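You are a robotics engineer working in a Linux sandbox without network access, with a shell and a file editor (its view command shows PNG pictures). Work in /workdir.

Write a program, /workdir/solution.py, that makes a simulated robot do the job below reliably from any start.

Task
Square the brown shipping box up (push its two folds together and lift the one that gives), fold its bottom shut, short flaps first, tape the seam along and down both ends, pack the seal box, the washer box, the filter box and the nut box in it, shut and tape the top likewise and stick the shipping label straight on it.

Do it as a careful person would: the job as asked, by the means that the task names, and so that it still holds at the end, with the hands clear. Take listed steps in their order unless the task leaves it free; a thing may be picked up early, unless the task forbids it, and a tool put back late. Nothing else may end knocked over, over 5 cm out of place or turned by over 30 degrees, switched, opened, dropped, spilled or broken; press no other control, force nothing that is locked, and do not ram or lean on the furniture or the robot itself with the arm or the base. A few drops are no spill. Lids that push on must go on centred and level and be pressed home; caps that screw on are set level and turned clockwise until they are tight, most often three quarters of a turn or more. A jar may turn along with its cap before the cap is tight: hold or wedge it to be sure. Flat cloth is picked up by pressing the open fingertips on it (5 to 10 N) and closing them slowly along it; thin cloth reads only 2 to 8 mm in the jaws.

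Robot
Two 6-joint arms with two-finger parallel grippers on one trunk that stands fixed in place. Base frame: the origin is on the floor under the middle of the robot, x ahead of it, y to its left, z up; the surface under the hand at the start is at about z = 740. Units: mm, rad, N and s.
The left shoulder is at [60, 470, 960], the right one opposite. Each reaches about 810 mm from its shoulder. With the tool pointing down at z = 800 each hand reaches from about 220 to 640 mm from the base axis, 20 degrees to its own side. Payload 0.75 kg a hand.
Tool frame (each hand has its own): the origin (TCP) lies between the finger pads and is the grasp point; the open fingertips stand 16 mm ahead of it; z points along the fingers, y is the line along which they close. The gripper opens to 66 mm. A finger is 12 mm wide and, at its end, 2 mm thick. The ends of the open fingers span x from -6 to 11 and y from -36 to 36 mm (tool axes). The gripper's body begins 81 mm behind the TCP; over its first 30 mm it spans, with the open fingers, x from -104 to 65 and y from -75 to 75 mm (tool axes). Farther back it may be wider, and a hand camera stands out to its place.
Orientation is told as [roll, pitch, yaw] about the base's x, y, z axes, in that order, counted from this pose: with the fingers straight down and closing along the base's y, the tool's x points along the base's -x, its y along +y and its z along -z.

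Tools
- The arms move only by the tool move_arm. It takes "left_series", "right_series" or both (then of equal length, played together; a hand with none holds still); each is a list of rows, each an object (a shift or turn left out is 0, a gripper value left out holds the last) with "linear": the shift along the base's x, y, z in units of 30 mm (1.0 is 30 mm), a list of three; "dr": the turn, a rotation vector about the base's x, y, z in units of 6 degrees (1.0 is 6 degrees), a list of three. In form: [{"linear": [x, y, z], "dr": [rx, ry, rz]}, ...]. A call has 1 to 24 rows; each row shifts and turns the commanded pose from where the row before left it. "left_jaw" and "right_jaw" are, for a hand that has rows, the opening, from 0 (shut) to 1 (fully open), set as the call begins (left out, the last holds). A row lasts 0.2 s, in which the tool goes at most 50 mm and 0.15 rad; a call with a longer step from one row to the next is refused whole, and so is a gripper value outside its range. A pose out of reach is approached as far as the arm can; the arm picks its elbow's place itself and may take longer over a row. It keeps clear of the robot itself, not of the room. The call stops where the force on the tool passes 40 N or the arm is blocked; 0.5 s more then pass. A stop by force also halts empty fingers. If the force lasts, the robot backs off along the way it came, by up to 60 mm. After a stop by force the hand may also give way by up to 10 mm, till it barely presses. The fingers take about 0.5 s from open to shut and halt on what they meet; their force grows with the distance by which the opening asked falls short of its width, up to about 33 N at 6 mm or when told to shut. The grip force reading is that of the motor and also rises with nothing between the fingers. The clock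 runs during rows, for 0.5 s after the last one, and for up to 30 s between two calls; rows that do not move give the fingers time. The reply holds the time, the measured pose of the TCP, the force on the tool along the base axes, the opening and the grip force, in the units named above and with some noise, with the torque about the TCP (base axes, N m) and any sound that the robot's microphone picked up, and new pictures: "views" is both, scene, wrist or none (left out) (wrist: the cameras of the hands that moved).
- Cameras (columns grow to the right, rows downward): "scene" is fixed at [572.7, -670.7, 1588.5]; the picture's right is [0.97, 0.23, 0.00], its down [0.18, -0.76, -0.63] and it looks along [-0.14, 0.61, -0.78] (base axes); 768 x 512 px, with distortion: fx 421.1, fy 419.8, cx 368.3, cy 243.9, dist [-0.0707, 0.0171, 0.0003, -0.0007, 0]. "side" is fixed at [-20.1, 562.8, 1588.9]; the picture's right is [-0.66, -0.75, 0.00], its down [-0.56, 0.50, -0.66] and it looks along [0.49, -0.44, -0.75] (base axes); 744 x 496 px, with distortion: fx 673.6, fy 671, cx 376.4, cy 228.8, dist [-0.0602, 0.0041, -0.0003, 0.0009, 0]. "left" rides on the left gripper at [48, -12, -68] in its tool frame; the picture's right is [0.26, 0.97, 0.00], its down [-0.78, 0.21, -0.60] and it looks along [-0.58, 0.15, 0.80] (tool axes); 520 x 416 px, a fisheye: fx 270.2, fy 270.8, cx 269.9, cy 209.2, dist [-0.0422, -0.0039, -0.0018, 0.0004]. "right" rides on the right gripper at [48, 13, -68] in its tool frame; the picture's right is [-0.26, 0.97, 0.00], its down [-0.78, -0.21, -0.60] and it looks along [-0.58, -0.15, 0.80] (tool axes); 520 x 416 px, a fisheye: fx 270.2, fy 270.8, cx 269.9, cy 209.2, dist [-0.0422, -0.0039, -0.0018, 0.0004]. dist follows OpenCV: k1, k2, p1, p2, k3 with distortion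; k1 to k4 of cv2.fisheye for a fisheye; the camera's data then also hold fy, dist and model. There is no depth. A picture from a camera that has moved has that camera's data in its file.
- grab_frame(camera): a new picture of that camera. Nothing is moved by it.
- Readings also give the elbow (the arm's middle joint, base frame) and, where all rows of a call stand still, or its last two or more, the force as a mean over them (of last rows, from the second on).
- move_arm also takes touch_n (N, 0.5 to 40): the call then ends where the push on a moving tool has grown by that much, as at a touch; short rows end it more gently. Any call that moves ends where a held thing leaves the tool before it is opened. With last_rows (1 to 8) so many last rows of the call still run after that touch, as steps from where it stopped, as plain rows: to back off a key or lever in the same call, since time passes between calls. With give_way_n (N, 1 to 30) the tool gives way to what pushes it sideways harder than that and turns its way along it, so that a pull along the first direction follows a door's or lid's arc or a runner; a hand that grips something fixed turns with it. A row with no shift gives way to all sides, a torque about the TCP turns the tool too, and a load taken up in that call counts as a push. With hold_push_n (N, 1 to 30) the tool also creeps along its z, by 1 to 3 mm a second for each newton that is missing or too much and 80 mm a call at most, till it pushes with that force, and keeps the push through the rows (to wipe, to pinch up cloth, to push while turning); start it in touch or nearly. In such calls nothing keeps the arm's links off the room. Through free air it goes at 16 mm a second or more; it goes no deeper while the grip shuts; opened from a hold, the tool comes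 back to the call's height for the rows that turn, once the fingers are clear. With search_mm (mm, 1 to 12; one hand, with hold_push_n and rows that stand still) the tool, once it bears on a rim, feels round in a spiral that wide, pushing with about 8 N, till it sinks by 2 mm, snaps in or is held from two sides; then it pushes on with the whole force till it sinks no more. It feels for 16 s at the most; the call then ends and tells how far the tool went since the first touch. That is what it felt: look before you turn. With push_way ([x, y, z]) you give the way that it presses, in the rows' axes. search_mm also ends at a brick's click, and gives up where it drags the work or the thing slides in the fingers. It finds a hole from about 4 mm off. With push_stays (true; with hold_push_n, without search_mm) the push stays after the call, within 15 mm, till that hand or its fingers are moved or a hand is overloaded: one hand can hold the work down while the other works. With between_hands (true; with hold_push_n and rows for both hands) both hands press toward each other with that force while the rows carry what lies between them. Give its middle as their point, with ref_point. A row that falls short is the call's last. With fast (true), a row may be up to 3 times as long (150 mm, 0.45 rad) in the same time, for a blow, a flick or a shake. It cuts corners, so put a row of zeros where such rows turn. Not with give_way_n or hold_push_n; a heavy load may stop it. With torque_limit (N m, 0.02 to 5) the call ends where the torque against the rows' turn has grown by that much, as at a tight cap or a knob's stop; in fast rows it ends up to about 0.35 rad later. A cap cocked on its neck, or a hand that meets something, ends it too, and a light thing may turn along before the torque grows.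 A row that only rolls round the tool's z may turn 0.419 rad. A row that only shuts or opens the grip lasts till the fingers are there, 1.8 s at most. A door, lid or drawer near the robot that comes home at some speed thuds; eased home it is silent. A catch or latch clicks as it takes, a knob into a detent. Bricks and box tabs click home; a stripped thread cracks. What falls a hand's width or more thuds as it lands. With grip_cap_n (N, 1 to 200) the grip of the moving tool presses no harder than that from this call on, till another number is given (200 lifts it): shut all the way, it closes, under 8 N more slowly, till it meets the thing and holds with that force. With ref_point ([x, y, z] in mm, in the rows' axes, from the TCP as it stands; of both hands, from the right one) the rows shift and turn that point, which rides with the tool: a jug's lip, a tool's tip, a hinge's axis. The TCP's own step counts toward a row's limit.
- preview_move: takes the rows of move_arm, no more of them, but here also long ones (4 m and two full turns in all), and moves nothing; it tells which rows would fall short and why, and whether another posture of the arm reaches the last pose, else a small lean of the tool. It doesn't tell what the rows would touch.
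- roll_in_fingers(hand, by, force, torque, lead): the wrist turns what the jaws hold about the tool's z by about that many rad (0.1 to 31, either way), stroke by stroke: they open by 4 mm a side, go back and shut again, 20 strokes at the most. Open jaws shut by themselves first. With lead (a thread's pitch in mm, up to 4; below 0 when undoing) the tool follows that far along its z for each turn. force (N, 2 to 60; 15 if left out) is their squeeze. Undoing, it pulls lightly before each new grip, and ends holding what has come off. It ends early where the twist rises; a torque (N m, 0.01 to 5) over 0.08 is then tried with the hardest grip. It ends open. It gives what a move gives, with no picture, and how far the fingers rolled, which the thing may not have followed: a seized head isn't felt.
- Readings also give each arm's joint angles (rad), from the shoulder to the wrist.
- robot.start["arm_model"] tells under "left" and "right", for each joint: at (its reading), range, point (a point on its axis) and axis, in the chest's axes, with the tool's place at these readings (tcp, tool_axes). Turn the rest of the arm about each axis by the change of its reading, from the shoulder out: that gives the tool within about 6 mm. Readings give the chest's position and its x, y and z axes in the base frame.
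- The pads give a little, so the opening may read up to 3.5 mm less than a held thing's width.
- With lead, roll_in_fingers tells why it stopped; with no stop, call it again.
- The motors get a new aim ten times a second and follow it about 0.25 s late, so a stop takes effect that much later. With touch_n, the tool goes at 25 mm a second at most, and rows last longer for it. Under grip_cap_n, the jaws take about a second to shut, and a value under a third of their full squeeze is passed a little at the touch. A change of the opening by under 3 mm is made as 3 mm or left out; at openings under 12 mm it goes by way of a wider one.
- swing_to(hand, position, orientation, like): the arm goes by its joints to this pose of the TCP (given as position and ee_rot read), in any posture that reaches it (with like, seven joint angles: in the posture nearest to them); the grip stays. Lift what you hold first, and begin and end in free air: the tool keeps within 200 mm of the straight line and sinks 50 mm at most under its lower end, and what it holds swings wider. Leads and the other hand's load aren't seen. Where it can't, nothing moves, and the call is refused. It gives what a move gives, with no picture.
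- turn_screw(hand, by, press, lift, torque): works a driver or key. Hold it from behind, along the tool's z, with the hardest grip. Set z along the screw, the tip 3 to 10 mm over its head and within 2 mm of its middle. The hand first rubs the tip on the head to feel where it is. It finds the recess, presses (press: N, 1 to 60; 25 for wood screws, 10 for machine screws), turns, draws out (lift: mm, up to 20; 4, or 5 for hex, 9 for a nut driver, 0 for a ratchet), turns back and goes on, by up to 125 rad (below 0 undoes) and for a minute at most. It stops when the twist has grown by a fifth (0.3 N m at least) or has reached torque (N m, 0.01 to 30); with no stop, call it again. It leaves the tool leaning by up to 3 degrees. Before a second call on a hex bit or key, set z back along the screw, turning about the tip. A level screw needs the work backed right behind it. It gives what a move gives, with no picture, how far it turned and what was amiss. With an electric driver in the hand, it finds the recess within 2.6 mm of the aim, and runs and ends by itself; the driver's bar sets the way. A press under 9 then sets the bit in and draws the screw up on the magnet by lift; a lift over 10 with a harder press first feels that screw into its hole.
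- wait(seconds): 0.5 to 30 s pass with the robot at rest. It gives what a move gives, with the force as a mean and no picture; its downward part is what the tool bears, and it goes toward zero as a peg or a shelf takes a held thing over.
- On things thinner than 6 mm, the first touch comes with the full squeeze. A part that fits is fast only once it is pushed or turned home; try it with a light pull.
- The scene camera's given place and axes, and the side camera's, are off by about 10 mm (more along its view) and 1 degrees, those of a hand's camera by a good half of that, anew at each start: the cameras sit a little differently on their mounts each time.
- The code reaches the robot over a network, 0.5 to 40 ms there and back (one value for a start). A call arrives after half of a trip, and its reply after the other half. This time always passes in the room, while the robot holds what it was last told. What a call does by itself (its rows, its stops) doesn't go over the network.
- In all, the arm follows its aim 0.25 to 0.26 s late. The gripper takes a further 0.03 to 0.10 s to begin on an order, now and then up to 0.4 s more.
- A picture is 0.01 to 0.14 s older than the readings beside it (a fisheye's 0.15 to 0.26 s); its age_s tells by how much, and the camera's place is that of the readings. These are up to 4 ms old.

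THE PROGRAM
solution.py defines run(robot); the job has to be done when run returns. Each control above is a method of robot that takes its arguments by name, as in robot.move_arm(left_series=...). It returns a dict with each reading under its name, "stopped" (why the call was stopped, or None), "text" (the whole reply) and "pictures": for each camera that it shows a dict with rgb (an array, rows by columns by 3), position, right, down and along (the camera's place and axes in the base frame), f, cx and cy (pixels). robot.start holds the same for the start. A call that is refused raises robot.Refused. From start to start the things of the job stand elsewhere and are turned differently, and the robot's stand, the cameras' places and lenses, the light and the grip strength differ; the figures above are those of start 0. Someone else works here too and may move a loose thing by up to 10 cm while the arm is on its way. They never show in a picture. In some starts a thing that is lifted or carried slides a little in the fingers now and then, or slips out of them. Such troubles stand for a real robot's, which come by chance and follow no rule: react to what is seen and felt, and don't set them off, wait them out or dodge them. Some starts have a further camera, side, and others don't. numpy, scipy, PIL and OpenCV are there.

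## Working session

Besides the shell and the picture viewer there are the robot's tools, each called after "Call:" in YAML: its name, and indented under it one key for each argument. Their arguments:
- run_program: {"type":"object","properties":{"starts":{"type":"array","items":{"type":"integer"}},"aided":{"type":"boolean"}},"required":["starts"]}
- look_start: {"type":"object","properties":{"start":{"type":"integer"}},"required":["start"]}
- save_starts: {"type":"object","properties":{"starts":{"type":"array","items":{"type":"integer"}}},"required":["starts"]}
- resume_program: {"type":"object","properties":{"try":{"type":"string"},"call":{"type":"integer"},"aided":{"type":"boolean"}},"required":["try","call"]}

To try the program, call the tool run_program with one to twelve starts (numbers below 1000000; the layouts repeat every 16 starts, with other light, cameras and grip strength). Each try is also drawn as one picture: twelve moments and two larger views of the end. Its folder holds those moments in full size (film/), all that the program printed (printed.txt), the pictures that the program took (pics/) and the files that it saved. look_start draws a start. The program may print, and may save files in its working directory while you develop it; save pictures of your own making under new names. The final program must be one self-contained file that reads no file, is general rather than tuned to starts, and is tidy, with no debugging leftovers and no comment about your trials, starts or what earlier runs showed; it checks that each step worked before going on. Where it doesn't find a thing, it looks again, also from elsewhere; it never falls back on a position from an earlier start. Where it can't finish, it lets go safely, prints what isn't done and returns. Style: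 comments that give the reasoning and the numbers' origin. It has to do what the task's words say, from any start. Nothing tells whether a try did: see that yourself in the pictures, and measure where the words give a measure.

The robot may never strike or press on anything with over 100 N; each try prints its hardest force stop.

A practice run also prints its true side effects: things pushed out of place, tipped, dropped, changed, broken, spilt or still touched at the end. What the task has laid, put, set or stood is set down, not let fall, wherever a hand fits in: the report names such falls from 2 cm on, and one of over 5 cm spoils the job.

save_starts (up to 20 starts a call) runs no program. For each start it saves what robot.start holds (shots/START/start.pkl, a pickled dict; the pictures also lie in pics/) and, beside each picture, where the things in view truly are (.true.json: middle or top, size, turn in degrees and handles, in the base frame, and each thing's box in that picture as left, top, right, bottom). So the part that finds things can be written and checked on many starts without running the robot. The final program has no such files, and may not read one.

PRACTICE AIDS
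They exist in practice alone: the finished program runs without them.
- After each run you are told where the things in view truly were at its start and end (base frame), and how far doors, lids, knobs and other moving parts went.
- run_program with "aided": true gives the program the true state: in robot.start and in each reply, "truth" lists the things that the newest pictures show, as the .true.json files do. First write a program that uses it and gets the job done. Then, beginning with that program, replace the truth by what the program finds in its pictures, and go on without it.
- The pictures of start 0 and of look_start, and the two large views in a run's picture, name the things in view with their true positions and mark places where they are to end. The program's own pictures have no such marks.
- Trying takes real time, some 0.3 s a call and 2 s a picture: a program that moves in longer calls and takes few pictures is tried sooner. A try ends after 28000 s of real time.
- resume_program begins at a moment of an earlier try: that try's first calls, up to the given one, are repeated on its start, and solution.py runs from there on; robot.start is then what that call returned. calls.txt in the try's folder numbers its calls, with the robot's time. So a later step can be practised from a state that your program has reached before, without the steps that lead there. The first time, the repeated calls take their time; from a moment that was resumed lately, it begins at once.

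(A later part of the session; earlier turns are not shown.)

View /workdir/tmp/v.png

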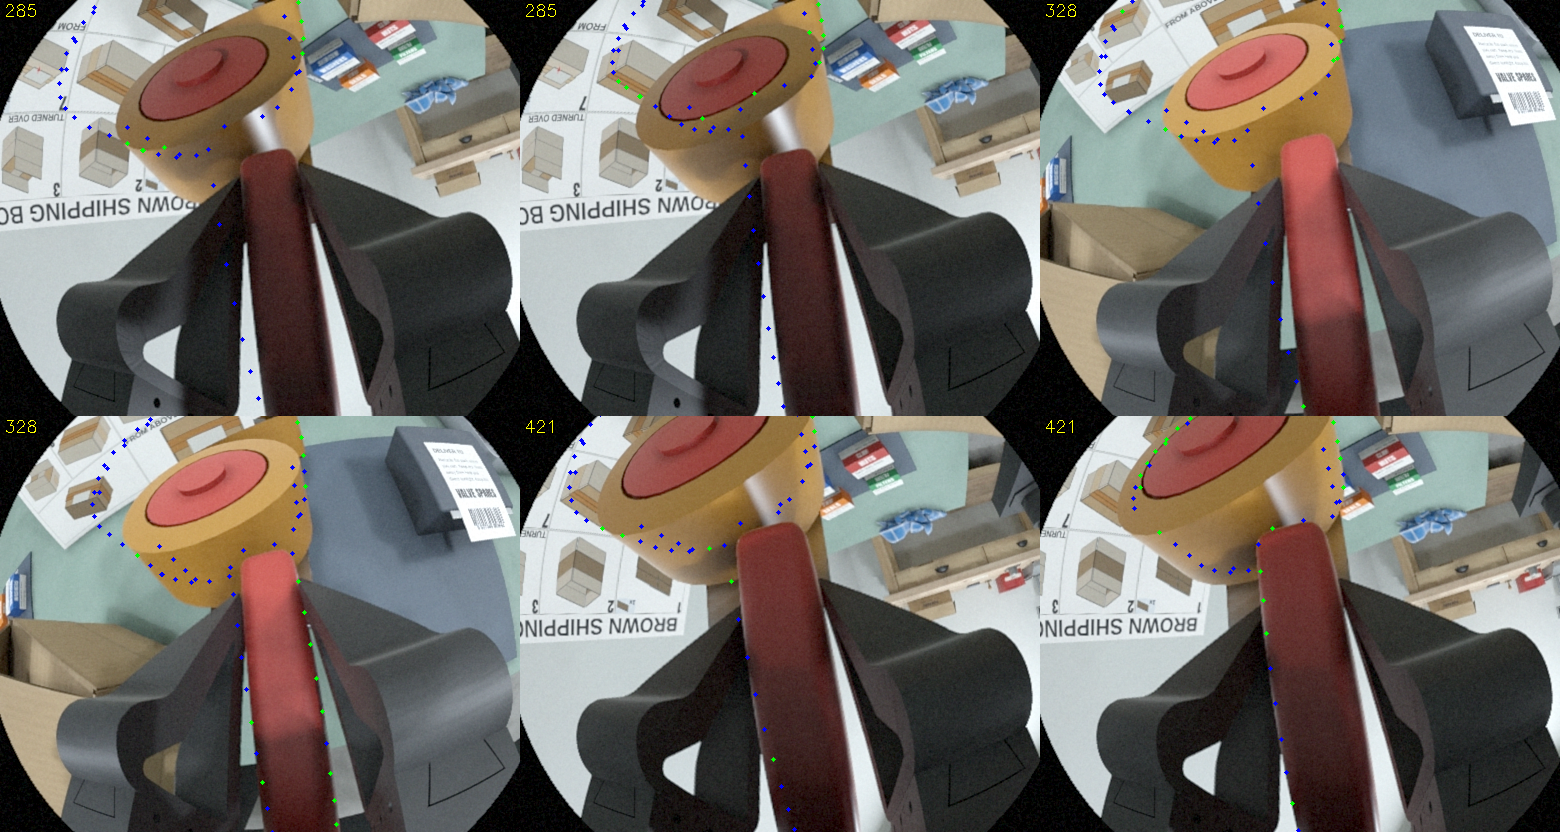

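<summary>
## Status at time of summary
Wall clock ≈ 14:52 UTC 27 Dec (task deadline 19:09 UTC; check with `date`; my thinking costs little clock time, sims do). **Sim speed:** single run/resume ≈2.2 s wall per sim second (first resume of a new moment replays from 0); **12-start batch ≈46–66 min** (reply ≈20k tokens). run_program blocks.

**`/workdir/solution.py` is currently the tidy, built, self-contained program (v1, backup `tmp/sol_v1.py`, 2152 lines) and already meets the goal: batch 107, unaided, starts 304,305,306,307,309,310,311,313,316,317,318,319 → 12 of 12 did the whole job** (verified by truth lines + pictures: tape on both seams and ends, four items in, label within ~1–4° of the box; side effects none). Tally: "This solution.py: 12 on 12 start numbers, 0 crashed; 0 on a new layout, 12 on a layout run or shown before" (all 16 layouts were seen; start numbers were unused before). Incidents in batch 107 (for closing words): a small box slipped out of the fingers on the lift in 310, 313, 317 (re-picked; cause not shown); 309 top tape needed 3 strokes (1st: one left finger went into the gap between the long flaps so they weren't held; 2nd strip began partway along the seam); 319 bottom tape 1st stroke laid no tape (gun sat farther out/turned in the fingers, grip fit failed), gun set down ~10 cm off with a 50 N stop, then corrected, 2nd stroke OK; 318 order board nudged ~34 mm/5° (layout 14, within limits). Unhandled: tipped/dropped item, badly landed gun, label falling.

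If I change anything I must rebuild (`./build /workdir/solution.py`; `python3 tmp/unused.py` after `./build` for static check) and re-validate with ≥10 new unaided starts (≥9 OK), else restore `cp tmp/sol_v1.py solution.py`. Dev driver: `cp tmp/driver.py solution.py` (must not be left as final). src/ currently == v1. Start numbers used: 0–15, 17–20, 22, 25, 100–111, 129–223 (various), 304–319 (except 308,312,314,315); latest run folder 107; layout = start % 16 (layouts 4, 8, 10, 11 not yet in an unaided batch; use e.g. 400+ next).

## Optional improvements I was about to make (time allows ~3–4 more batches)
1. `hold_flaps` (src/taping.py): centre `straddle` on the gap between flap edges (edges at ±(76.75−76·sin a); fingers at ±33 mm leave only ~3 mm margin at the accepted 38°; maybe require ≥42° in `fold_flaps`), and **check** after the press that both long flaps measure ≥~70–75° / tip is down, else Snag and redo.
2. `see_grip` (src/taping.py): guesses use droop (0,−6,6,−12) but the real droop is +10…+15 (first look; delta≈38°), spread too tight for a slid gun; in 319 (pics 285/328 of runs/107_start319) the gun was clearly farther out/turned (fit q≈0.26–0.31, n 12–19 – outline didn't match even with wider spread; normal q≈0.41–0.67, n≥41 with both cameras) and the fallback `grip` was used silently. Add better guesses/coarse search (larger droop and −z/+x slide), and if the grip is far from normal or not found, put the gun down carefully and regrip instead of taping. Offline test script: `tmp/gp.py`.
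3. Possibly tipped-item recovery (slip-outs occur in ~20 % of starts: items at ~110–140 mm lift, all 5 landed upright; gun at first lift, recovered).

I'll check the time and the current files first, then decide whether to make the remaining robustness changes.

```bash
cd /workdir && cmp solution.py tmp/sol_v1.py && wc -l src/*.py solution.py && cat src/taping.py
```

```text
    57 src/boxwork.py
   187 src/closing.py
   133 src/geo.py
    47 src/goods.py
   135 src/labelling.py
    40 src/main.py
   215 src/motion.py
   149 src/packing.py
   182 src/seeing.py
    84 src/shapes.py
   265 src/squaring.py
   285 src/taping.py
   140 src/turning.py
   266 src/vision.py
  2152 solution.py
  4337 total
from closing import *

# ---- Taping ----

# The hand on the front of the handle, in the gun's axes; farther back the gun's weight would twist it more.
GUN_GRIP = Pose([-190, 33.5, -3], tool_axes(heading(0, 52), -Y))
# The flaps' angles when they are held shut, and when the long ones have sprung back.
SHUT, SPRUNG = [90, 90, 90, 90], [90, 90, 52, 52]


def gun_at(x, z, tilt, y=0.0):
    """The gun in the top's axes with its roller across the seam; at tilt 0 the handle stands straight up."""
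    ahead = heading(0, 90 - tilt)
    return Pose([x, y, z], np.column_stack([ahead, np.cross(-Y, ahead), -Y]))


def hover(top, x, y=0.0):
    """The gun upright and so high that its roller clears the label feeder as it swings to or from its mat."""
    return top @ gun_at(x, TABLE + 235 - top.p[2], 0, y)


def straddle(z, x=-82.0):
    """Open fingertips on both long flaps, astride the seam at the left end."""
    return tip_pose(vec(x, 0, z + 2.7), hand_axes(0, 63), TIP)


def side_hold(z):
    """Shut fingertips on the far flap, clear of the tape's track."""
    return tip_pose(vec(-75, 60, z), hand_axes(-60, 48, -90), TIP)


def hold_flaps(job):
    """Presses both long flaps shut and measures the box again, as the press may shift it. Returns the hand's aim."""
    rig, box = job.rig, job.box
    rig.travel(left=box.top @ straddle(95), jaws={'left': 66})
    rig.reach(left=box.top @ straddle(58))
    for z, force in ((25, 6), (0, 12)):
        rig.move(left=rig.loaded('left', box.top @ straddle(z), (-force * Z, TIP)), step=6)
    rig.note('held')
    hold = rig.aim['left']
    see_box(job, SHUT, hands=['right'])
    return hold


def gun_way(gun, grip):
    """From high up to just above the grip. Straight ahead of the shoulder the wrist would pass through its
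    stretched posture on the way down, so for a gun that lies there the way begins farther left."""
    aside = max(0, -375 - gun.p[1]) * Y
    return [(gun @ grip).shifted(shift) for shift in (aside + 150 * Z, aside + 55 * Z, 55 * Z)]


def holds_gun(rig):
    """The handle is 21 mm thick, and reads more where it has twisted between the pads."""
    return 15 < rig.width('right') < 40 and rig.reply['right_grip_force'] > 15


def grasp_gun(job):
    rig, way = job.rig, gun_way(job.gun, GUN_GRIP)
    rig.travel(right=way[0])
    rig.reach(right=way[1:], step=20)
    fit, gun = fit_gun(rig.look('right'), job.gun)
    rig.seen('the tape gun', None, fit)
    if fit.quality < 0.45 or apart(gun, job.gun)[0] > 15:
        raise Snag('the tape gun is not where it was')
    job.gun, grip = gun, gun @ GUN_GRIP
    rig.reach(right=grip.shifted(35 * Z), jaws={'right': 55})
    rig.reach(right=grip, step=10)
    rig.move(jaws={'right': 0}, rest=4, grip_cap_n=200)
    if job.idle and (job.home is None or apart(gun, job.idle)[0] > 25):
        # Where someone else has put the gun is where it belongs from then on.
        job.home = gun
    job.idle = None
    rig.move(right=way[-1], step=12)
    if not holds_gun(rig):
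        raise Snag('the tape gun is not between the fingers')
    rig.move(right=way[1::-1], step=20)


def leave_gun(job):
    rig = job.rig
    rig.anchor('right')
    rig.move(jaws={'right': 50}, rest=3)
    rig.move(right=gun_way(job.gun, GUN_GRIP)[::-1], step=20)


def take_gun(job):
    for _ in range(5):
        job.gun = see_gun(job.rig, job.gun, 300)
        try:
            return grasp_gun(job)
        except Snag:
            if holds_gun(job.rig):
                return
            leave_gun(job)
    raise Trouble('the tape gun could not be taken')


def see_grip(rig, grip, hands):
    """The gun's weight turns it between the pads, so its place in the hand is measured."""
    views = rig.look(*hands)
    handle = rig.pose('right') @ grip.inv() @ Pose(GUN_GRIP.p)
    parts = [(p - GUN_GRIP.p, yaw, half) for p, yaw, half in GUN + [TAPE_RUN]]
    fit = locate(views, [view.warm() for view in views], rigid(parts, handle),
                 [[0, 0, 0, 0, droop, 0] for droop in (0, -6, 6, -12)], [5, 1, 5, 2, 8, 1.5], np.zeros(6), enough=0.8)
    rig.seen('the grip', views, fit)
    return Pose(GUN_GRIP.p) @ adjusted(handle, fit.x).inv() @ rig.pose('right') if fit.found >= 15 else grip


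class Stroke:
    """Leads the gun's roller over the box while the left hand is sent to `hold`. The soft arm trails by up to two
    centimetres under the tape's pull, so the readings are used to keep the roller on the seam."""

    def __init__(self, job, grip, hold):
        self.rig, self.top, self.grip, self.hold, self.aside = job.rig, job.box.top, grip, hold, 0.0

    def roller(self):
        return self.top.inv() @ (self.rig.pose('right') @ self.grip.inv()).p

    def hand_at(self, x, z, tilt):
        """Where the arm is too short, the handle is slewed about the roller, which gains 6 mm a degree."""
        gun = gun_at(x, z, tilt, self.aside)
        return first_in_reach('right', [self.top @ gun.turned(turn(Z, slew) @ turn(X, slew / 2), gun.p) @ self.grip
                                        for slew in np.arange(0, 7, 0.5)])

    def roll(self, *points, step=6):
        """Through points of x, z and tilt in the top's axes; they lie inside the box by as much as the arm gives."""
        for point in points:
            # With the tape stuck on, a stop by force must not end the stroke.
            with suppress(Snag):
                if apart(self.rig.aim['left'], self.hold)[0] > 3:
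                    self.rig.move(left=self.hold, step=6)
                self.rig.move(right=self.hand_at(*point), step=step)
            self.rig.gunlog(self.top, self.grip)
            if not holds_gun(self.rig):
                raise Snag('the tape gun has left the fingers')
            self.aside = np.clip(self.aside + 0.4 * (2 - self.roller()[1]), -15, 15)


def up_right_end(stroke):
    """The roller starts 57 mm down the wall. The tape takes under 2 to 3 N, and the arm gives 8 mm a newton this way,
    so the roller is sent deep into the box. It catches on the edge unless it is led well over it."""
    stroke.rig.reach(right=stroke.hand_at(148, -57, 0))
    stroke.roll((110, -57, 0), (78, -57, 0), (76, -35, 0), (78, -10, 0), (100, 12, 0))
    for more in range(5):
        stroke.roll((92 - 4 * more, 18 + 3 * more, 5))
        if stroke.roller()[0] < 100:
            return
    raise Snag('the roller does not get over the edge')


def along_seam(stroke):
    """Halfway along, the tape holds the flaps, and the left hand gets out of its track."""
    rig, top = stroke.rig, stroke.top
    stroke.roll((80, -3, 10))
    stroke.aside -= 3
    stroke.roll((40, -6, 15), (-10, -6, 20))
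    rig.move(left=top @ straddle(25, -95), step=8)
    rig.anchor('left')
    rig.move(left=top @ side_hold(30), jaws={'left': 0})
    rig.reach(left=top @ side_hold(15))
    stroke.hold = rig.loaded('left', top @ side_hold(0), (-9 * Z, TIP))
    # The more the gun leans, the more the tape's drag lifts the roller.
    stroke.roll((-50, -11, 25), (-95, -16, 32), (-125, -15, 42))


def down_left_end(stroke):
    """Past the edge the roller hangs free, and is brought to the very top of the wall before it presses on it. The gun
    leans far enough to keep its blade off the wall, and cuts the tape as it is drawn off and stood up again."""
    stroke.aside = 2.0
    stroke.roll((-143, 2, 59))
    stroke.aside = 2.0
    with suppress(Snag):
        stroke.rig.reach(right=stroke.hand_at(-143, -3, 59), step=6)
    stroke.roll((-115, -3, 59))
    # Pressing this way twists the handle in the fingers, so it is no harder than it takes to hear the tape come off.
    for x in (-95, -87, -79, -71):
        stroke.roll((x, 1, 59))
        if stroke.roller()[2] > 9:
            raise Snag('the roller is not on the end wall')
        stroke.roll((x + 2, -22, 59))
        if stroke.rig.heard('rip'):
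            break
    stroke.roll((x + 5, -48, 59))
    stroke.roll((-150, -50, 45))
    stroke.roll((-155, -20, 35), (-150, 30, 30), (-140, 75, 20), step=15)


def lay_tape(job, grip, hold):
    rig, top, stroke = job.rig, job.box.top, Stroke(job, grip, hold)
    try:
        up_right_end(stroke)
        along_seam(stroke)
        down_left_end(stroke)
        rig.move(right=top @ gun_at(-60, 75, 10, -60) @ grip, left=top @ side_hold(80).shifted(vec(-20, 40, 0)), step=20)
    except Snag:
        rig.rise(rig.aim['right'].p[2] + 75 - stroke.roller()[2], 'right')
        rig.rise(top.p[2] + 100, 'left')


def return_gun(job, grip):
    """From anywhere at the height of `hover` back to where the gun was first taken. The arm cannot fold much closer
    than to a gun whose roller lies at x = 550."""
    rig, job.gun = job.rig, job.home.shifted(np.clip(555 - job.home.p[0], 0, 15) * X)
    rig.travel(right=gun_way(job.gun, grip)[0])
    grip = see_grip(rig, grip, ['right'])
    rig.reach(right=gun_way(job.gun, grip)[1:], step=20)
    rig.reach(right=(job.gun @ grip).shifted(2 * Z), step=8)
    leave_gun(job)


def stow_gun(job):
    """Sees to it that the gun lies in its place, whatever has become of it."""
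    rig = job.rig
    for _ in range(4):
        try:
            if holds_gun(rig):
                rig.rise(TABLE + 235, 'right')
                return_gun(job, GUN_GRIP)
            job.gun = see_gun(rig, job.gun, 300)
            distance, angle = apart(job.gun, job.home or job.gun)
            if job.idle or distance < 32 and angle < 12:
                job.idle = job.idle or job.gun
                return
            take_gun(job)
        except Snag:
            rig.anchor('right')
    raise Trouble('the tape gun could not be put back')


def tape_track(view, stations, across):
    """For each station, how far beside it the tape's middle runs; nan where there is no tape. The tape is 48 mm wide
    and more orange than the board on both sides of it."""
    offsets = np.arange(-66, 67, 2.0)
    tint = sample(view.red - view.blue, view.project(stations[:, None] + offsets[:, None] * across))
    middles = np.arange(-30, 31, 2.0)
    away = offsets[:, None] - middles
    band, left, right = (part / part.sum(0) for part in (np.abs(away) < 23, np.abs(away + 31) < 6, np.abs(away - 31) < 6))
    contrast = tint @ band - np.maximum(tint @ left, tint @ right)
    return np.where(contrast.max(1) > 0.1, middles[contrast.argmax(1)], np.nan)


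def taped(views, top, stations):
    """For each station on the seam's line, whether a picture shows tape that laps it by 8 mm a side."""
    return np.any([np.abs(tape_track(view, top @ stations, top.R[:, 1])) <= 16 for view in views], 0)


SEAM = np.arange(-100, 101, 20.0)[:, None] * X


def tape_missing(job):
    """The number of places without tape, of eleven on the seam and five on the upper 42 mm of each end."""
    rig, top = job.rig, see_box(job, SHUT, SPRUNG).top
    views = rig.views
    rig.travel(left=vantage('left', top @ vec(-HALF_L, 0, -30), 240, -32, 64),
               right=top @ Pose([185, -30, 90], hand_axes(120, 64)))
    found = [taped(views + rig.look(*HANDS), top, SEAM)]
    for hand, view in zip(HANDS, rig.views):
        found.append(taped([view], top, -SIDE[hand] * HALF_L * X - np.arange(14, 43, 7.0)[:, None] * Z))
    rig.note('tape', *[''.join('#' if v else '-' for v in f) for f in found])
    return int(np.sum(~np.concatenate(found)))


def run_tape(job):
    rig = job.rig
    hold = hold_flaps(job)
    take_gun(job)
    rig.travel(right=[hover(job.box.top, 160) @ GUN_GRIP, job.box.top @ gun_at(160, -20, 0) @ GUN_GRIP])
    grip = see_grip(rig, GUN_GRIP, HANDS)
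    rig.griplog(grip)
    rig.anchor('right')
    lay_tape(job, grip, hold)
    if holds_gun(rig):
        rig.travel(right=hover(job.box.top, 140, -100) @ grip)
        return_gun(job, grip)


def tape_seam(job):
    """A strip that has run off the seam or broken off is gone over with another."""
    for allowed in (0, 0, 2, 2):
        with suppress(Snag):
            run_tape(job)
        stow_gun(job)
        if tape_missing(job) <= allowed:
            return
    raise Trouble('the tape does not cover the seam and its ends')
```

```bash
cd /workdir && cat src/head.txt src/geo.py src/vision.py
```

```text
"""Squares up, shuts, tapes, packs and labels a shipping box with two soft arms and their hand cameras.

Everything is located by fitting its edges to the hand cameras' pictures; the places written here only say where to
begin looking and where to do the work. Each step is checked by a new look and repeated if it has not had its effect.
Lengths are in mm, forces in N and angles in degrees; joint angles and rotation vectors are in rad.
"""
from contextlib import suppress

import cv2
import numpy as np
from scipy.optimize import least_squares
from scipy.spatial.transform import Rotation
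import numpy as np
import cv2
from scipy.spatial.transform import Rotation

# ---- Geometry ----

X, Y, Z = np.eye(3)
# The tool's axes at zero roll, pitch and yaw.
TOOL_DOWN = np.diag([-1.0, 1.0, -1.0])


def vec(*values):
    return np.array(values, float)


def unit(v):
    v = np.asarray(v, float)
    return v / np.linalg.norm(v)


def turn(axis, degrees):
    return Rotation.from_rotvec(unit(axis) * np.radians(degrees)).as_matrix()


def rotvec(R):
    return Rotation.from_matrix(R).as_rotvec()


def from_rotvec(v):
    return Rotation.from_rotvec(v).as_matrix()


def tool_axes(z, y):
    """Tool orientation whose fingers point along z and close as nearly along y as they can."""
    z = unit(z)
    y = unit(np.asarray(y, float) - z * (np.asarray(y, float) @ z))
    return np.column_stack([np.cross(y, z), y, z])


def heading(azimuth, dip=0.0):
    """Unit vector at an azimuth from x and a dip below the horizontal, in degrees."""
    a, d = np.radians(azimuth), np.radians(dip)
    return vec(np.cos(a) * np.cos(d), np.sin(a) * np.cos(d), -np.sin(d))


class Pose:
    """A place and its axes. `a @ b` takes a pose or points from the axes of `a` into those that `a` is given in."""

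    def __init__(self, p=(0, 0, 0), R=None):
        self.p = np.array(p, float)
        self.R = np.eye(3) if R is None else np.array(R, float)

    def __matmul__(self, other):
        if isinstance(other, Pose):
            return Pose(self.R @ other.p + self.p, self.R @ other.R)
        return np.asarray(other, float) @ self.R.T + self.p

    def inv(self):
        return Pose(-self.R.T @ self.p, self.R.T)

    def shifted(self, d):
        return Pose(self.p + d, self.R)

    def turned(self, R, about):
        return Pose(about + R @ (self.p - about), R @ self.R)

    def towards(self, other, s):
        return Pose(self.p + s * (other.p - self.p), from_rotvec(s * rotvec(other.R @ self.R.T)) @ self.R)


class Camera:
    """OpenCV's fisheye model, with the data that come with a hand camera's picture."""

    def __init__(self, pic):
        self.rgb = pic['rgb']
        R = np.column_stack([pic['right'], pic['down'], pic['along']]).astype(float)
        self.pose = Pose(pic['position'], Rotation.from_matrix(R).as_matrix())
        self.f, self.c, self.k = vec(pic['f'], pic['fy']), vec(pic['cx'], pic['cy']), vec(*pic['dist'])

    def project(self, points, pose=None):
        pose, k = pose or self.pose, self.k
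        q = (np.asarray(points, float) - pose.p) @ pose.R
        r = np.hypot(q[..., 0], q[..., 1]) + 1e-9
        t = np.minimum(np.arctan2(r, q[..., 2]), 1.6)
        t2 = t * t
        d = q[..., :2] * (t * (1 + t2 * (k[0] + t2 * (k[1] + t2 * (k[2] + t2 * k[3])))) / r)[..., None]
        return d * self.f + self.c


# The arms' links, shoulders and joint ranges, from the robot's arm_model. Of the seven joints that the readings list,
# the third does not move; the other six are used here.
UPPER_ARM, ELBOW_KINK, FOREARM, HAND = 305.94, np.arctan2(60, 300), 300.0, 199.7
SHOULDER = {'left': vec(60, 470, 960), 'right': vec(60, -470, 960)}
JOINT_LOW, JOINT_HIGH = vec(-3.05, -1.815, 0.035, -3.05, -1.83, -3.05), vec(3.05, 1.222, 3.107, 3.05, 2.2, 3.05)
SIDE = {'left': 1.0, 'right': -1.0}


def joints_for(hand, pose, bent=1):
    """The six joint angles of a pose (elbow up, wrist bent down for 1, up for -1), and the reach to spare."""
    w = pose.p - HAND * pose.R[:, 2] - SHOULDER[hand]
    az = np.arctan2(w[1], w[0])
    r, d = np.hypot(w[0], w[1]), np.linalg.norm(w)
    bend = np.arccos(np.clip((d * d - UPPER_ARM ** 2 - FOREARM ** 2) / (2 * UPPER_ARM * FOREARM), -1, 1))
    upper = np.arctan2(r, w[2]) - np.arctan2(FOREARM * np.sin(bend), UPPER_ARM + FOREARM * np.cos(bend))
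    M = (from_rotvec(Z * az) @ from_rotvec(Y * (upper + bend))).T @ pose.R
    s = -SIDE[hand]
    q = vec(s * az, upper - ELBOW_KINK, bend + ELBOW_KINK, s * np.arctan2(bent * M[1, 2], bent * M[0, 2]),
            bent * np.arccos(np.clip(M[2, 2], -1, 1)), s * np.arctan2(bent * M[2, 1], -bent * M[2, 0]))
    return q, UPPER_ARM + FOREARM - d


def wrap(a):
    return (a + np.pi) % (2 * np.pi) - np.pi


def forward(hand, q):
    """Tool pose of six joint angles, with the joints' axes and a point on each."""
    s = -SIDE[hand]
    R1 = from_rotvec(Z * s * q[0])
    elbow = SHOULDER[hand] + R1 @ from_rotvec(Y * (q[1] + ELBOW_KINK)) @ (Z * UPPER_ARM)
    R3 = R1 @ from_rotvec(Y * (q[1] + q[2]))
    wrist = elbow + R3[:, 2] * FOREARM
    R4 = R3 @ from_rotvec(Z * s * q[3])
    R = R4 @ from_rotvec(Y * q[4]) @ from_rotvec(Z * s * q[5])
    axes = np.array([Z * s, R1[:, 1], R1[:, 1], R3[:, 2] * s, R4[:, 1], R[:, 2] * s])
    points = np.array([SHOULDER[hand], SHOULDER[hand], elbow, wrist, wrist, wrist])
    return Pose(wrist + HAND * R[:, 2], R), axes, points


def jacobian(hand, q):
    """Columns: the TCP's shift (m) and turn (rad) for each joint."""
    pose, axes, points = forward(hand, q)
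    return np.vstack([np.cross(axes, pose.p - points).T / 1000, axes.T])
from geo import *

# ---- Fitting shapes to pictures ----

CORNERS = np.array([(x, y, z) for x in (-1, 1) for y in (-1, 1) for z in (-1, 1)], float)


def ramp(value, low, high):
    return np.clip((value - low) / (high - low), 0, 1)


def sample(image, uv):
    uv = uv.astype(np.float32)
    return cv2.remap(image, uv[..., 0], uv[..., 1], cv2.INTER_LINEAR)


class View(Camera):
    """A picture with the colour measures that tell the things apart. They use the logarithms of red and of blue over
    green, which do not change with brightness: brown board has about (0.2, -0.36), white (0, -0.07), and the green
    table less red than either. `slack` says how far (mm, degrees) the camera may be from its given place."""

    def __init__(self, pic, slack, cast=(0.0, 0.0)):
        super().__init__(pic)
        self.pic = pic
        self.slack = np.repeat([slack[0], np.radians(slack[1])], 3)
        self.image = cv2.GaussianBlur(self.rgb.astype(np.float32), (0, 0), 0.8)
        r, g, b = np.moveaxis(np.log(self.image + 6), -1, 0)
        self.red, self.blue = r - g - cast[0], b - g - cast[1]
        self.light = self.image.max(-1)
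        # What is dark and grey may be a finger, which hides what is behind it.
        self.known = np.maximum(ramp(self.light, 40, 75), ramp(np.abs(r - b), 0.15, 0.3) * ramp(self.light, 12, 25))

    def showing(self, rgb, slack):
        return View(dict(self.pic, rgb=rgb), slack)

    def cardboard(self):
        return ramp(self.red - self.blue, 0.18, 0.32) * ramp(self.red, -0.02, 0.06) * ramp(self.red, 0.75, 0.55)

    def warm(self):
        """The orange tape and the gun's red."""
        return ramp(self.red - self.blue, 0.68, 0.85)

    def coloured(self, hue, least=0.4):
        """Colour of a hue, given as the logarithms of red and of blue over green, at more than `least` of its strength."""
        along = (self.red * hue[0] + self.blue * hue[1]) / (hue @ hue)
        across = np.abs(self.red * hue[1] - self.blue * hue[0]) / (hue @ hue)
        return ramp(along, least, least + 0.15) * ramp(across / np.maximum(along, 0.1), 0.5, 0.35)

    def white(self):
        grey = ramp(np.abs(self.red - 0.03), 0.15, 0.09) * ramp(np.abs(self.blue + 0.07), 0.22, 0.15)
        return grey * ramp(self.light, 90, 135)

    def table(self):
        return ramp(self.red, -0.05, -0.1) * ramp(self.blue, 0.1, 0.03) * self.known


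class Slabs:
    """Cuboids, for any number of hypotheses at once: middles (n, k, 3), axes (n, k, 3, 3), half sizes (k, 3)."""

    def __init__(self, p, R, half):
        self.p, self.R, self.half = p, R, np.asarray(half, float)

    def moved(self, p, R):
        return Slabs(p[:, None] + np.einsum('nij,nkj->nki', R, self.p), R[:, None] @ self.R, self.half)

    def points(self, index, local):
        return self.p[:, index] + np.einsum('nmij,mj->nmi', self.R[:, index], local)

    def cast(self, eye, rays):
        """Distance along each ray to the first cuboid, and the normal of the face met."""
        o = np.einsum('kij,ki->kj', self.R[0], eye - self.p[0])[:, None]
        d = rays @ self.R[0] + 1e-9
        a, b = (-self.half[:, None] - o) / d, (self.half[:, None] - o) / d
        enter = np.minimum(a, b)
        t = enter.max(-1)
        t[(t > np.maximum(a, b).min(-1)) | (t < 0)] = 1e6
        k, n = t.argmin(0), np.arange(len(rays))
        return t[k, n], self.R[0][k, :, enter[k, n].argmax(-1)]

    def outline(self, eye, spacing, margin):
        """Points of the edges that show from `eye`: cuboid, place in it, outward direction, and whether the edge
        stands against the background."""
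        index, local, along = [], [], []
        for k, half in enumerate(self.half):
            o = (eye - self.p[0, k]) @ self.R[0, k]
            for i, j, l in ((0, 1, 2), (1, 2, 0), (2, 0, 1)):
                n = int(2 * half[i] / spacing)
                for a, b in ((1, 1), (1, -1), (-1, 1), (-1, -1)):
                    if n and (a * o[j] > half[j]) != (b * o[l] > half[l]):
                        q = np.empty((n, 3))
                        q[:, i], q[:, j], q[:, l] = (2 * np.arange(n) + 1 - n) / n * half[i], a * half[j], b * half[l]
                        index += [k] * n
                        local.append(q)
                        along += [self.R[0, k, :, i]] * n
        index, local = np.array(index), np.vstack(local)
        ray = self.points(index, local)[0] - eye
        far = np.linalg.norm(ray, axis=1)
        ray /= far[:, None]
        out = np.cross(ray, along)
        out *= (np.sign((out * (eye - self.p[0, index])).sum(1)) / (np.linalg.norm(out, axis=1) + 1e-9))[:, None]
        near, inner = self.cast(eye, ray - out * (0.3 / far)[:, None])
        beyond, outer = self.cast(eye, ray + out * np.maximum(margin, 4.0 / far)[:, None])
        rim = beyond > 1e5
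        step = (beyond > far + 12) | (np.abs((inner * outer).sum(1)) < 0.8)
        keep = (near > far - 3) & (beyond > far - 12) & (rim | step)
        return index[keep], local[keep], out[keep], rim[keep]


class Wire(Slabs):
    """Edges of one rigid thing given point by point: places, directions along the edge, and directions out of it."""

    def __init__(self, p, R, local, along, out):
        self.p, self.R, self.local, self.along, self.out = p[:, None], R[:, None], local, along, out

    def outline(self, eye, spacing, margin):
        index = np.zeros(len(self.local), int)
        out = np.cross(self.points(index, self.local)[0] - eye, self.along @ self.R[0, 0].T)
        out *= (np.sign((out * (self.out @ self.R[0, 0].T)).sum(1)) / np.linalg.norm(out, axis=1))[:, None]
        return index, self.local, out, index == 0


def strokes(lines, spacing):
    """Points, directions and outward directions of (start, end, outward) lines, as Wire takes them."""
    rows = []
    for start, end, out in lines:
        start, end = vec(*start), vec(*end)
        n = max(1, int(np.linalg.norm(end - start) / spacing))
        rows += [(start + (end - start) * (i + 0.5) / n, unit(end - start), out) for i in range(n)]
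    return np.array(rows, float).transpose(1, 0, 2)


def find_edges(view, paint, uv, normal, rim, reach):
    """Along each normal, the offset of the likeliest edge and how far to trust it."""
    steps = np.arange(-reach - 4, reach + 5)
    line = uv[:, None] + steps[:, None] * normal[:, None]
    colour, own, known = sample(view.image, line), sample(paint, line), sample(view.known, line)
    change = np.linalg.norm(colour[:, 2:] - colour[:, :-2], axis=-1) / (np.linalg.norm(colour[:, 1:-1], axis=-1) + 30)
    before = np.maximum(own[:, :-8], own[:, 2:-6])
    after, seen = np.minimum(own[:, 8:], own[:, 6:-2]), np.maximum(known[:, 8:], known[:, 6:-2])
    gate = np.where(rim[:, None], before * (1 - after) * seen, 0.5 * own[:, :-8] * own[:, 8:])
    peak = (change[:, 3:-3] >= change[:, 2:-4]) & (change[:, 3:-3] >= change[:, 4:-2])
    trust = gate * ramp(change[:, 3:-3], 0.03, 0.12) * peak
    best = (trust * np.exp(-(steps[4:-4] / reach) ** 2)).argmax(1)
    n = np.arange(len(uv))
    a, b, c = (change[n, best + k] for k in (2, 3, 4))
    return best - reach + np.clip(0.5 * (a - c) / (a - 2 * b + c - 1e-9), -0.5, 0.5), trust[n, best], known[:, reach + 4]


def corrected(pose, error):
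    return Pose(pose.p + error[:3], from_rotvec(error[3:]) @ pose.R)


class Fit:
    """Fits a shape's edges to pictures by damped least squares. The cameras' places are let go as well, within
    their slack. `spread` says how far each value may lie from `guess`; 0 holds it. Edges are sought within each of the
    `reaches` (pixels) in turn. `quality` is the share of the outline in view that has been found."""

    def __init__(self, views, paints, shape, guess, spread, start=None, reaches=(16, 10, 6, 4, 3), spacing=10.0):
        guess, spread = np.array(guess, float), np.array(spread, float)
        free = np.flatnonzero(spread)
        self.x = np.array(guess if start is None else start, float)
        self.errors = np.zeros((len(views), 6))
        prior = np.concatenate([spread[free]] + [view.slack for view in views]) ** -2.0
        for reach in reaches:
            for _ in range(2):
                J, r, w, self.support = self._linearise(views, paints, shape, free, reach, spacing)
                off = np.r_[(self.x - guess)[free], self.errors.ravel()]
                step = np.zeros(len(prior))
                for scale in (0.6, 0.35, 0.2):
                    # Neighbouring points err together, so each counts as if it were good to 2 pixels only.
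                    weight = w / 4 / (1 + ((r - J @ step) / max(0.8, scale * reach)) ** 2) ** 2
                    H = J.T @ (J * weight[:, None]) + np.diag(prior)
                    step = np.linalg.solve(H, J.T @ (weight * r) - prior * off)
                self.x[free] += step[:len(free)]
                self.errors += step[len(free):].reshape(-1, 6)
        self.information = H
        self.found = sum(good for good, _ in self.support)
        self.quality = self.found / (sum(expected for _, expected in self.support) + 5)
        self.poses = [corrected(view.pose, e) for view, e in zip(views, self.errors)]

    def _linearise(self, views, paints, shape, free, reach, spacing):
        trials = np.tile(self.x, (len(free) + 1, 1))
        trials[np.arange(1, len(trials)), free] += 0.01
        body = shape(trials)
        rows, offsets, weights, support = [], [], [], []
        self.marks = []  # dev
        for v, (view, paint) in enumerate(zip(views, paints)):
            pose = corrected(view.pose, self.errors[v])
            index, local, out, rim = body.outline(pose.p, spacing, 2 / view.f[0])
            points = body.points(index, local)
            uv = view.project(points[0], pose)
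            slope = np.stack([view.project(points[0] + 0.01 * axis, pose) - uv for axis in np.eye(3)], -1) * 100
            tangent = np.einsum('mij,mj->mi', slope, np.cross(out, points[0] - pose.p))
            normal = tangent[:, ::-1] * [1, -1] / (np.linalg.norm(tangent, axis=1, keepdims=True) + 1e-9)
            pull = np.einsum('mi,mij->mj', normal, slope)
            sign = np.sign((pull * out).sum(1))[:, None]
            normal, pull = normal * sign, pull * sign
            offset, trust, known = find_edges(view, paint, uv, normal, rim, reach)
            J = np.zeros((len(uv), len(free) + 6 * len(views)))
            J[:, :len(free)] = np.einsum('nmi,mi->mn', points[1:] - points[0], pull) * 100
            J[:, len(free) + 6 * v:][:, :6] = np.hstack([-pull, np.cross(pull, points[0] - pose.p)])
            rows.append(J)
            offsets.append(offset)
            weights.append(trust)
            good = (trust > 0.2) & (np.abs(offset) < 2)
            support.append((int((good & rim).sum()), int((rim & (good | (known > 0.7))).sum())))
            self.marks.append((uv, rim, good, trust))  # dev
        return np.vstack(rows), np.concatenate(offsets), np.concatenate(weights), support


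def likeliest(views, paints, shape, guess, span):
    """Coarse search within `span` of the guess for the values that put most of the shape on its own colour."""
    maps = [cv2.GaussianBlur(paint - (1 - paint) * view.known, (0, 0), 3) for view, paint in zip(views, paints)]
    half = shape(np.array([guess], float)).half
    index = np.repeat(np.arange(len(half)), 9)
    local = (np.vstack([CORNERS, np.zeros(3)]) * 0.85 * half[:, None]).reshape(-1, 3)
    random = np.random.default_rng(0)
    trials = guess + random.uniform(-1, 1, (1200, len(guess))) * span
    for scatter in (0.15, 0.07, 0.03, 0.0):
        points = shape(trials).points(index, local)
        score = sum(sample(evidence, view.project(points)).mean(1) for view, evidence in zip(views, maps))
        best = trials[np.argsort(-score)[:12]]
        trials = np.vstack([best, np.repeat(best, 25, 0) + random.normal(0, scatter, (300, len(guess))) * span])
    return best[0]


def locate(views, paints, shape, guesses, spread, span, enough=0.85, spacing=10.0):
    """Fits the shape as it is expected and, while too few of its edges are found, where a search puts it."""
    fits = []
    for search in (False, True):
        for guess in guesses:
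            start = likeliest(views, paints, shape, np.array(guess, float), np.array(span)) if search else guess
            fits.append(Fit(views, paints, shape, start, spread, spacing=spacing))
            if fits[-1].quality >= enough:
                return fits[-1]
    return max(fits, key=lambda fit: fit.quality * fit.found)


def best_match(view, centre, reach, half, layers, parts, rate, yaws):
    """Lays a level rectangle of half sizes `half` everywhere within `reach` of the centre and at all the yaws.
    The parts are regions in or around it, as functions of the place (-1 to 1), and `rate` scores the means of the
    picture's layers over them. Returns the highest score and its pose."""
    pitch = 3.0 if reach < 200 else 4.5
    x, y = np.meshgrid(*[np.arange(-reach - 80, reach + 80, pitch)] * 2)
    points = centre + np.stack([x, y, 0 * x], -1)
    plan = sample(layers.astype(np.float32), view.project(points))
    size = int(1.3 * np.hypot(*half) / pitch)
    kx, ky = np.meshgrid(*[pitch * np.arange(-size, size + 1)] * 2)
    best = (-1.0, None)
    for yaw in yaws:
        c, s = heading(yaw)[:2]
        masks = [part((c * kx + s * ky) / half[0], (c * ky - s * kx) / half[1]).astype(np.float32) for part in parts]
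        score = rate(*[cv2.filter2D(plan, -1, mask / mask.sum()) for mask in masks])
        score[np.maximum(np.abs(x), np.abs(y)) > reach] = 0
        k = np.unravel_index(score.argmax(), score.shape)
        if score[k] > best[0]:
            best = (score[k], Pose(points[k], turn(Z, yaw)))
    return best


def inside(u, v):
    return np.maximum(np.abs(u), np.abs(v)) < 1


def border(u, v):
    return inside(u / 1.25, v / 1.25) & ~inside(u, v)
```

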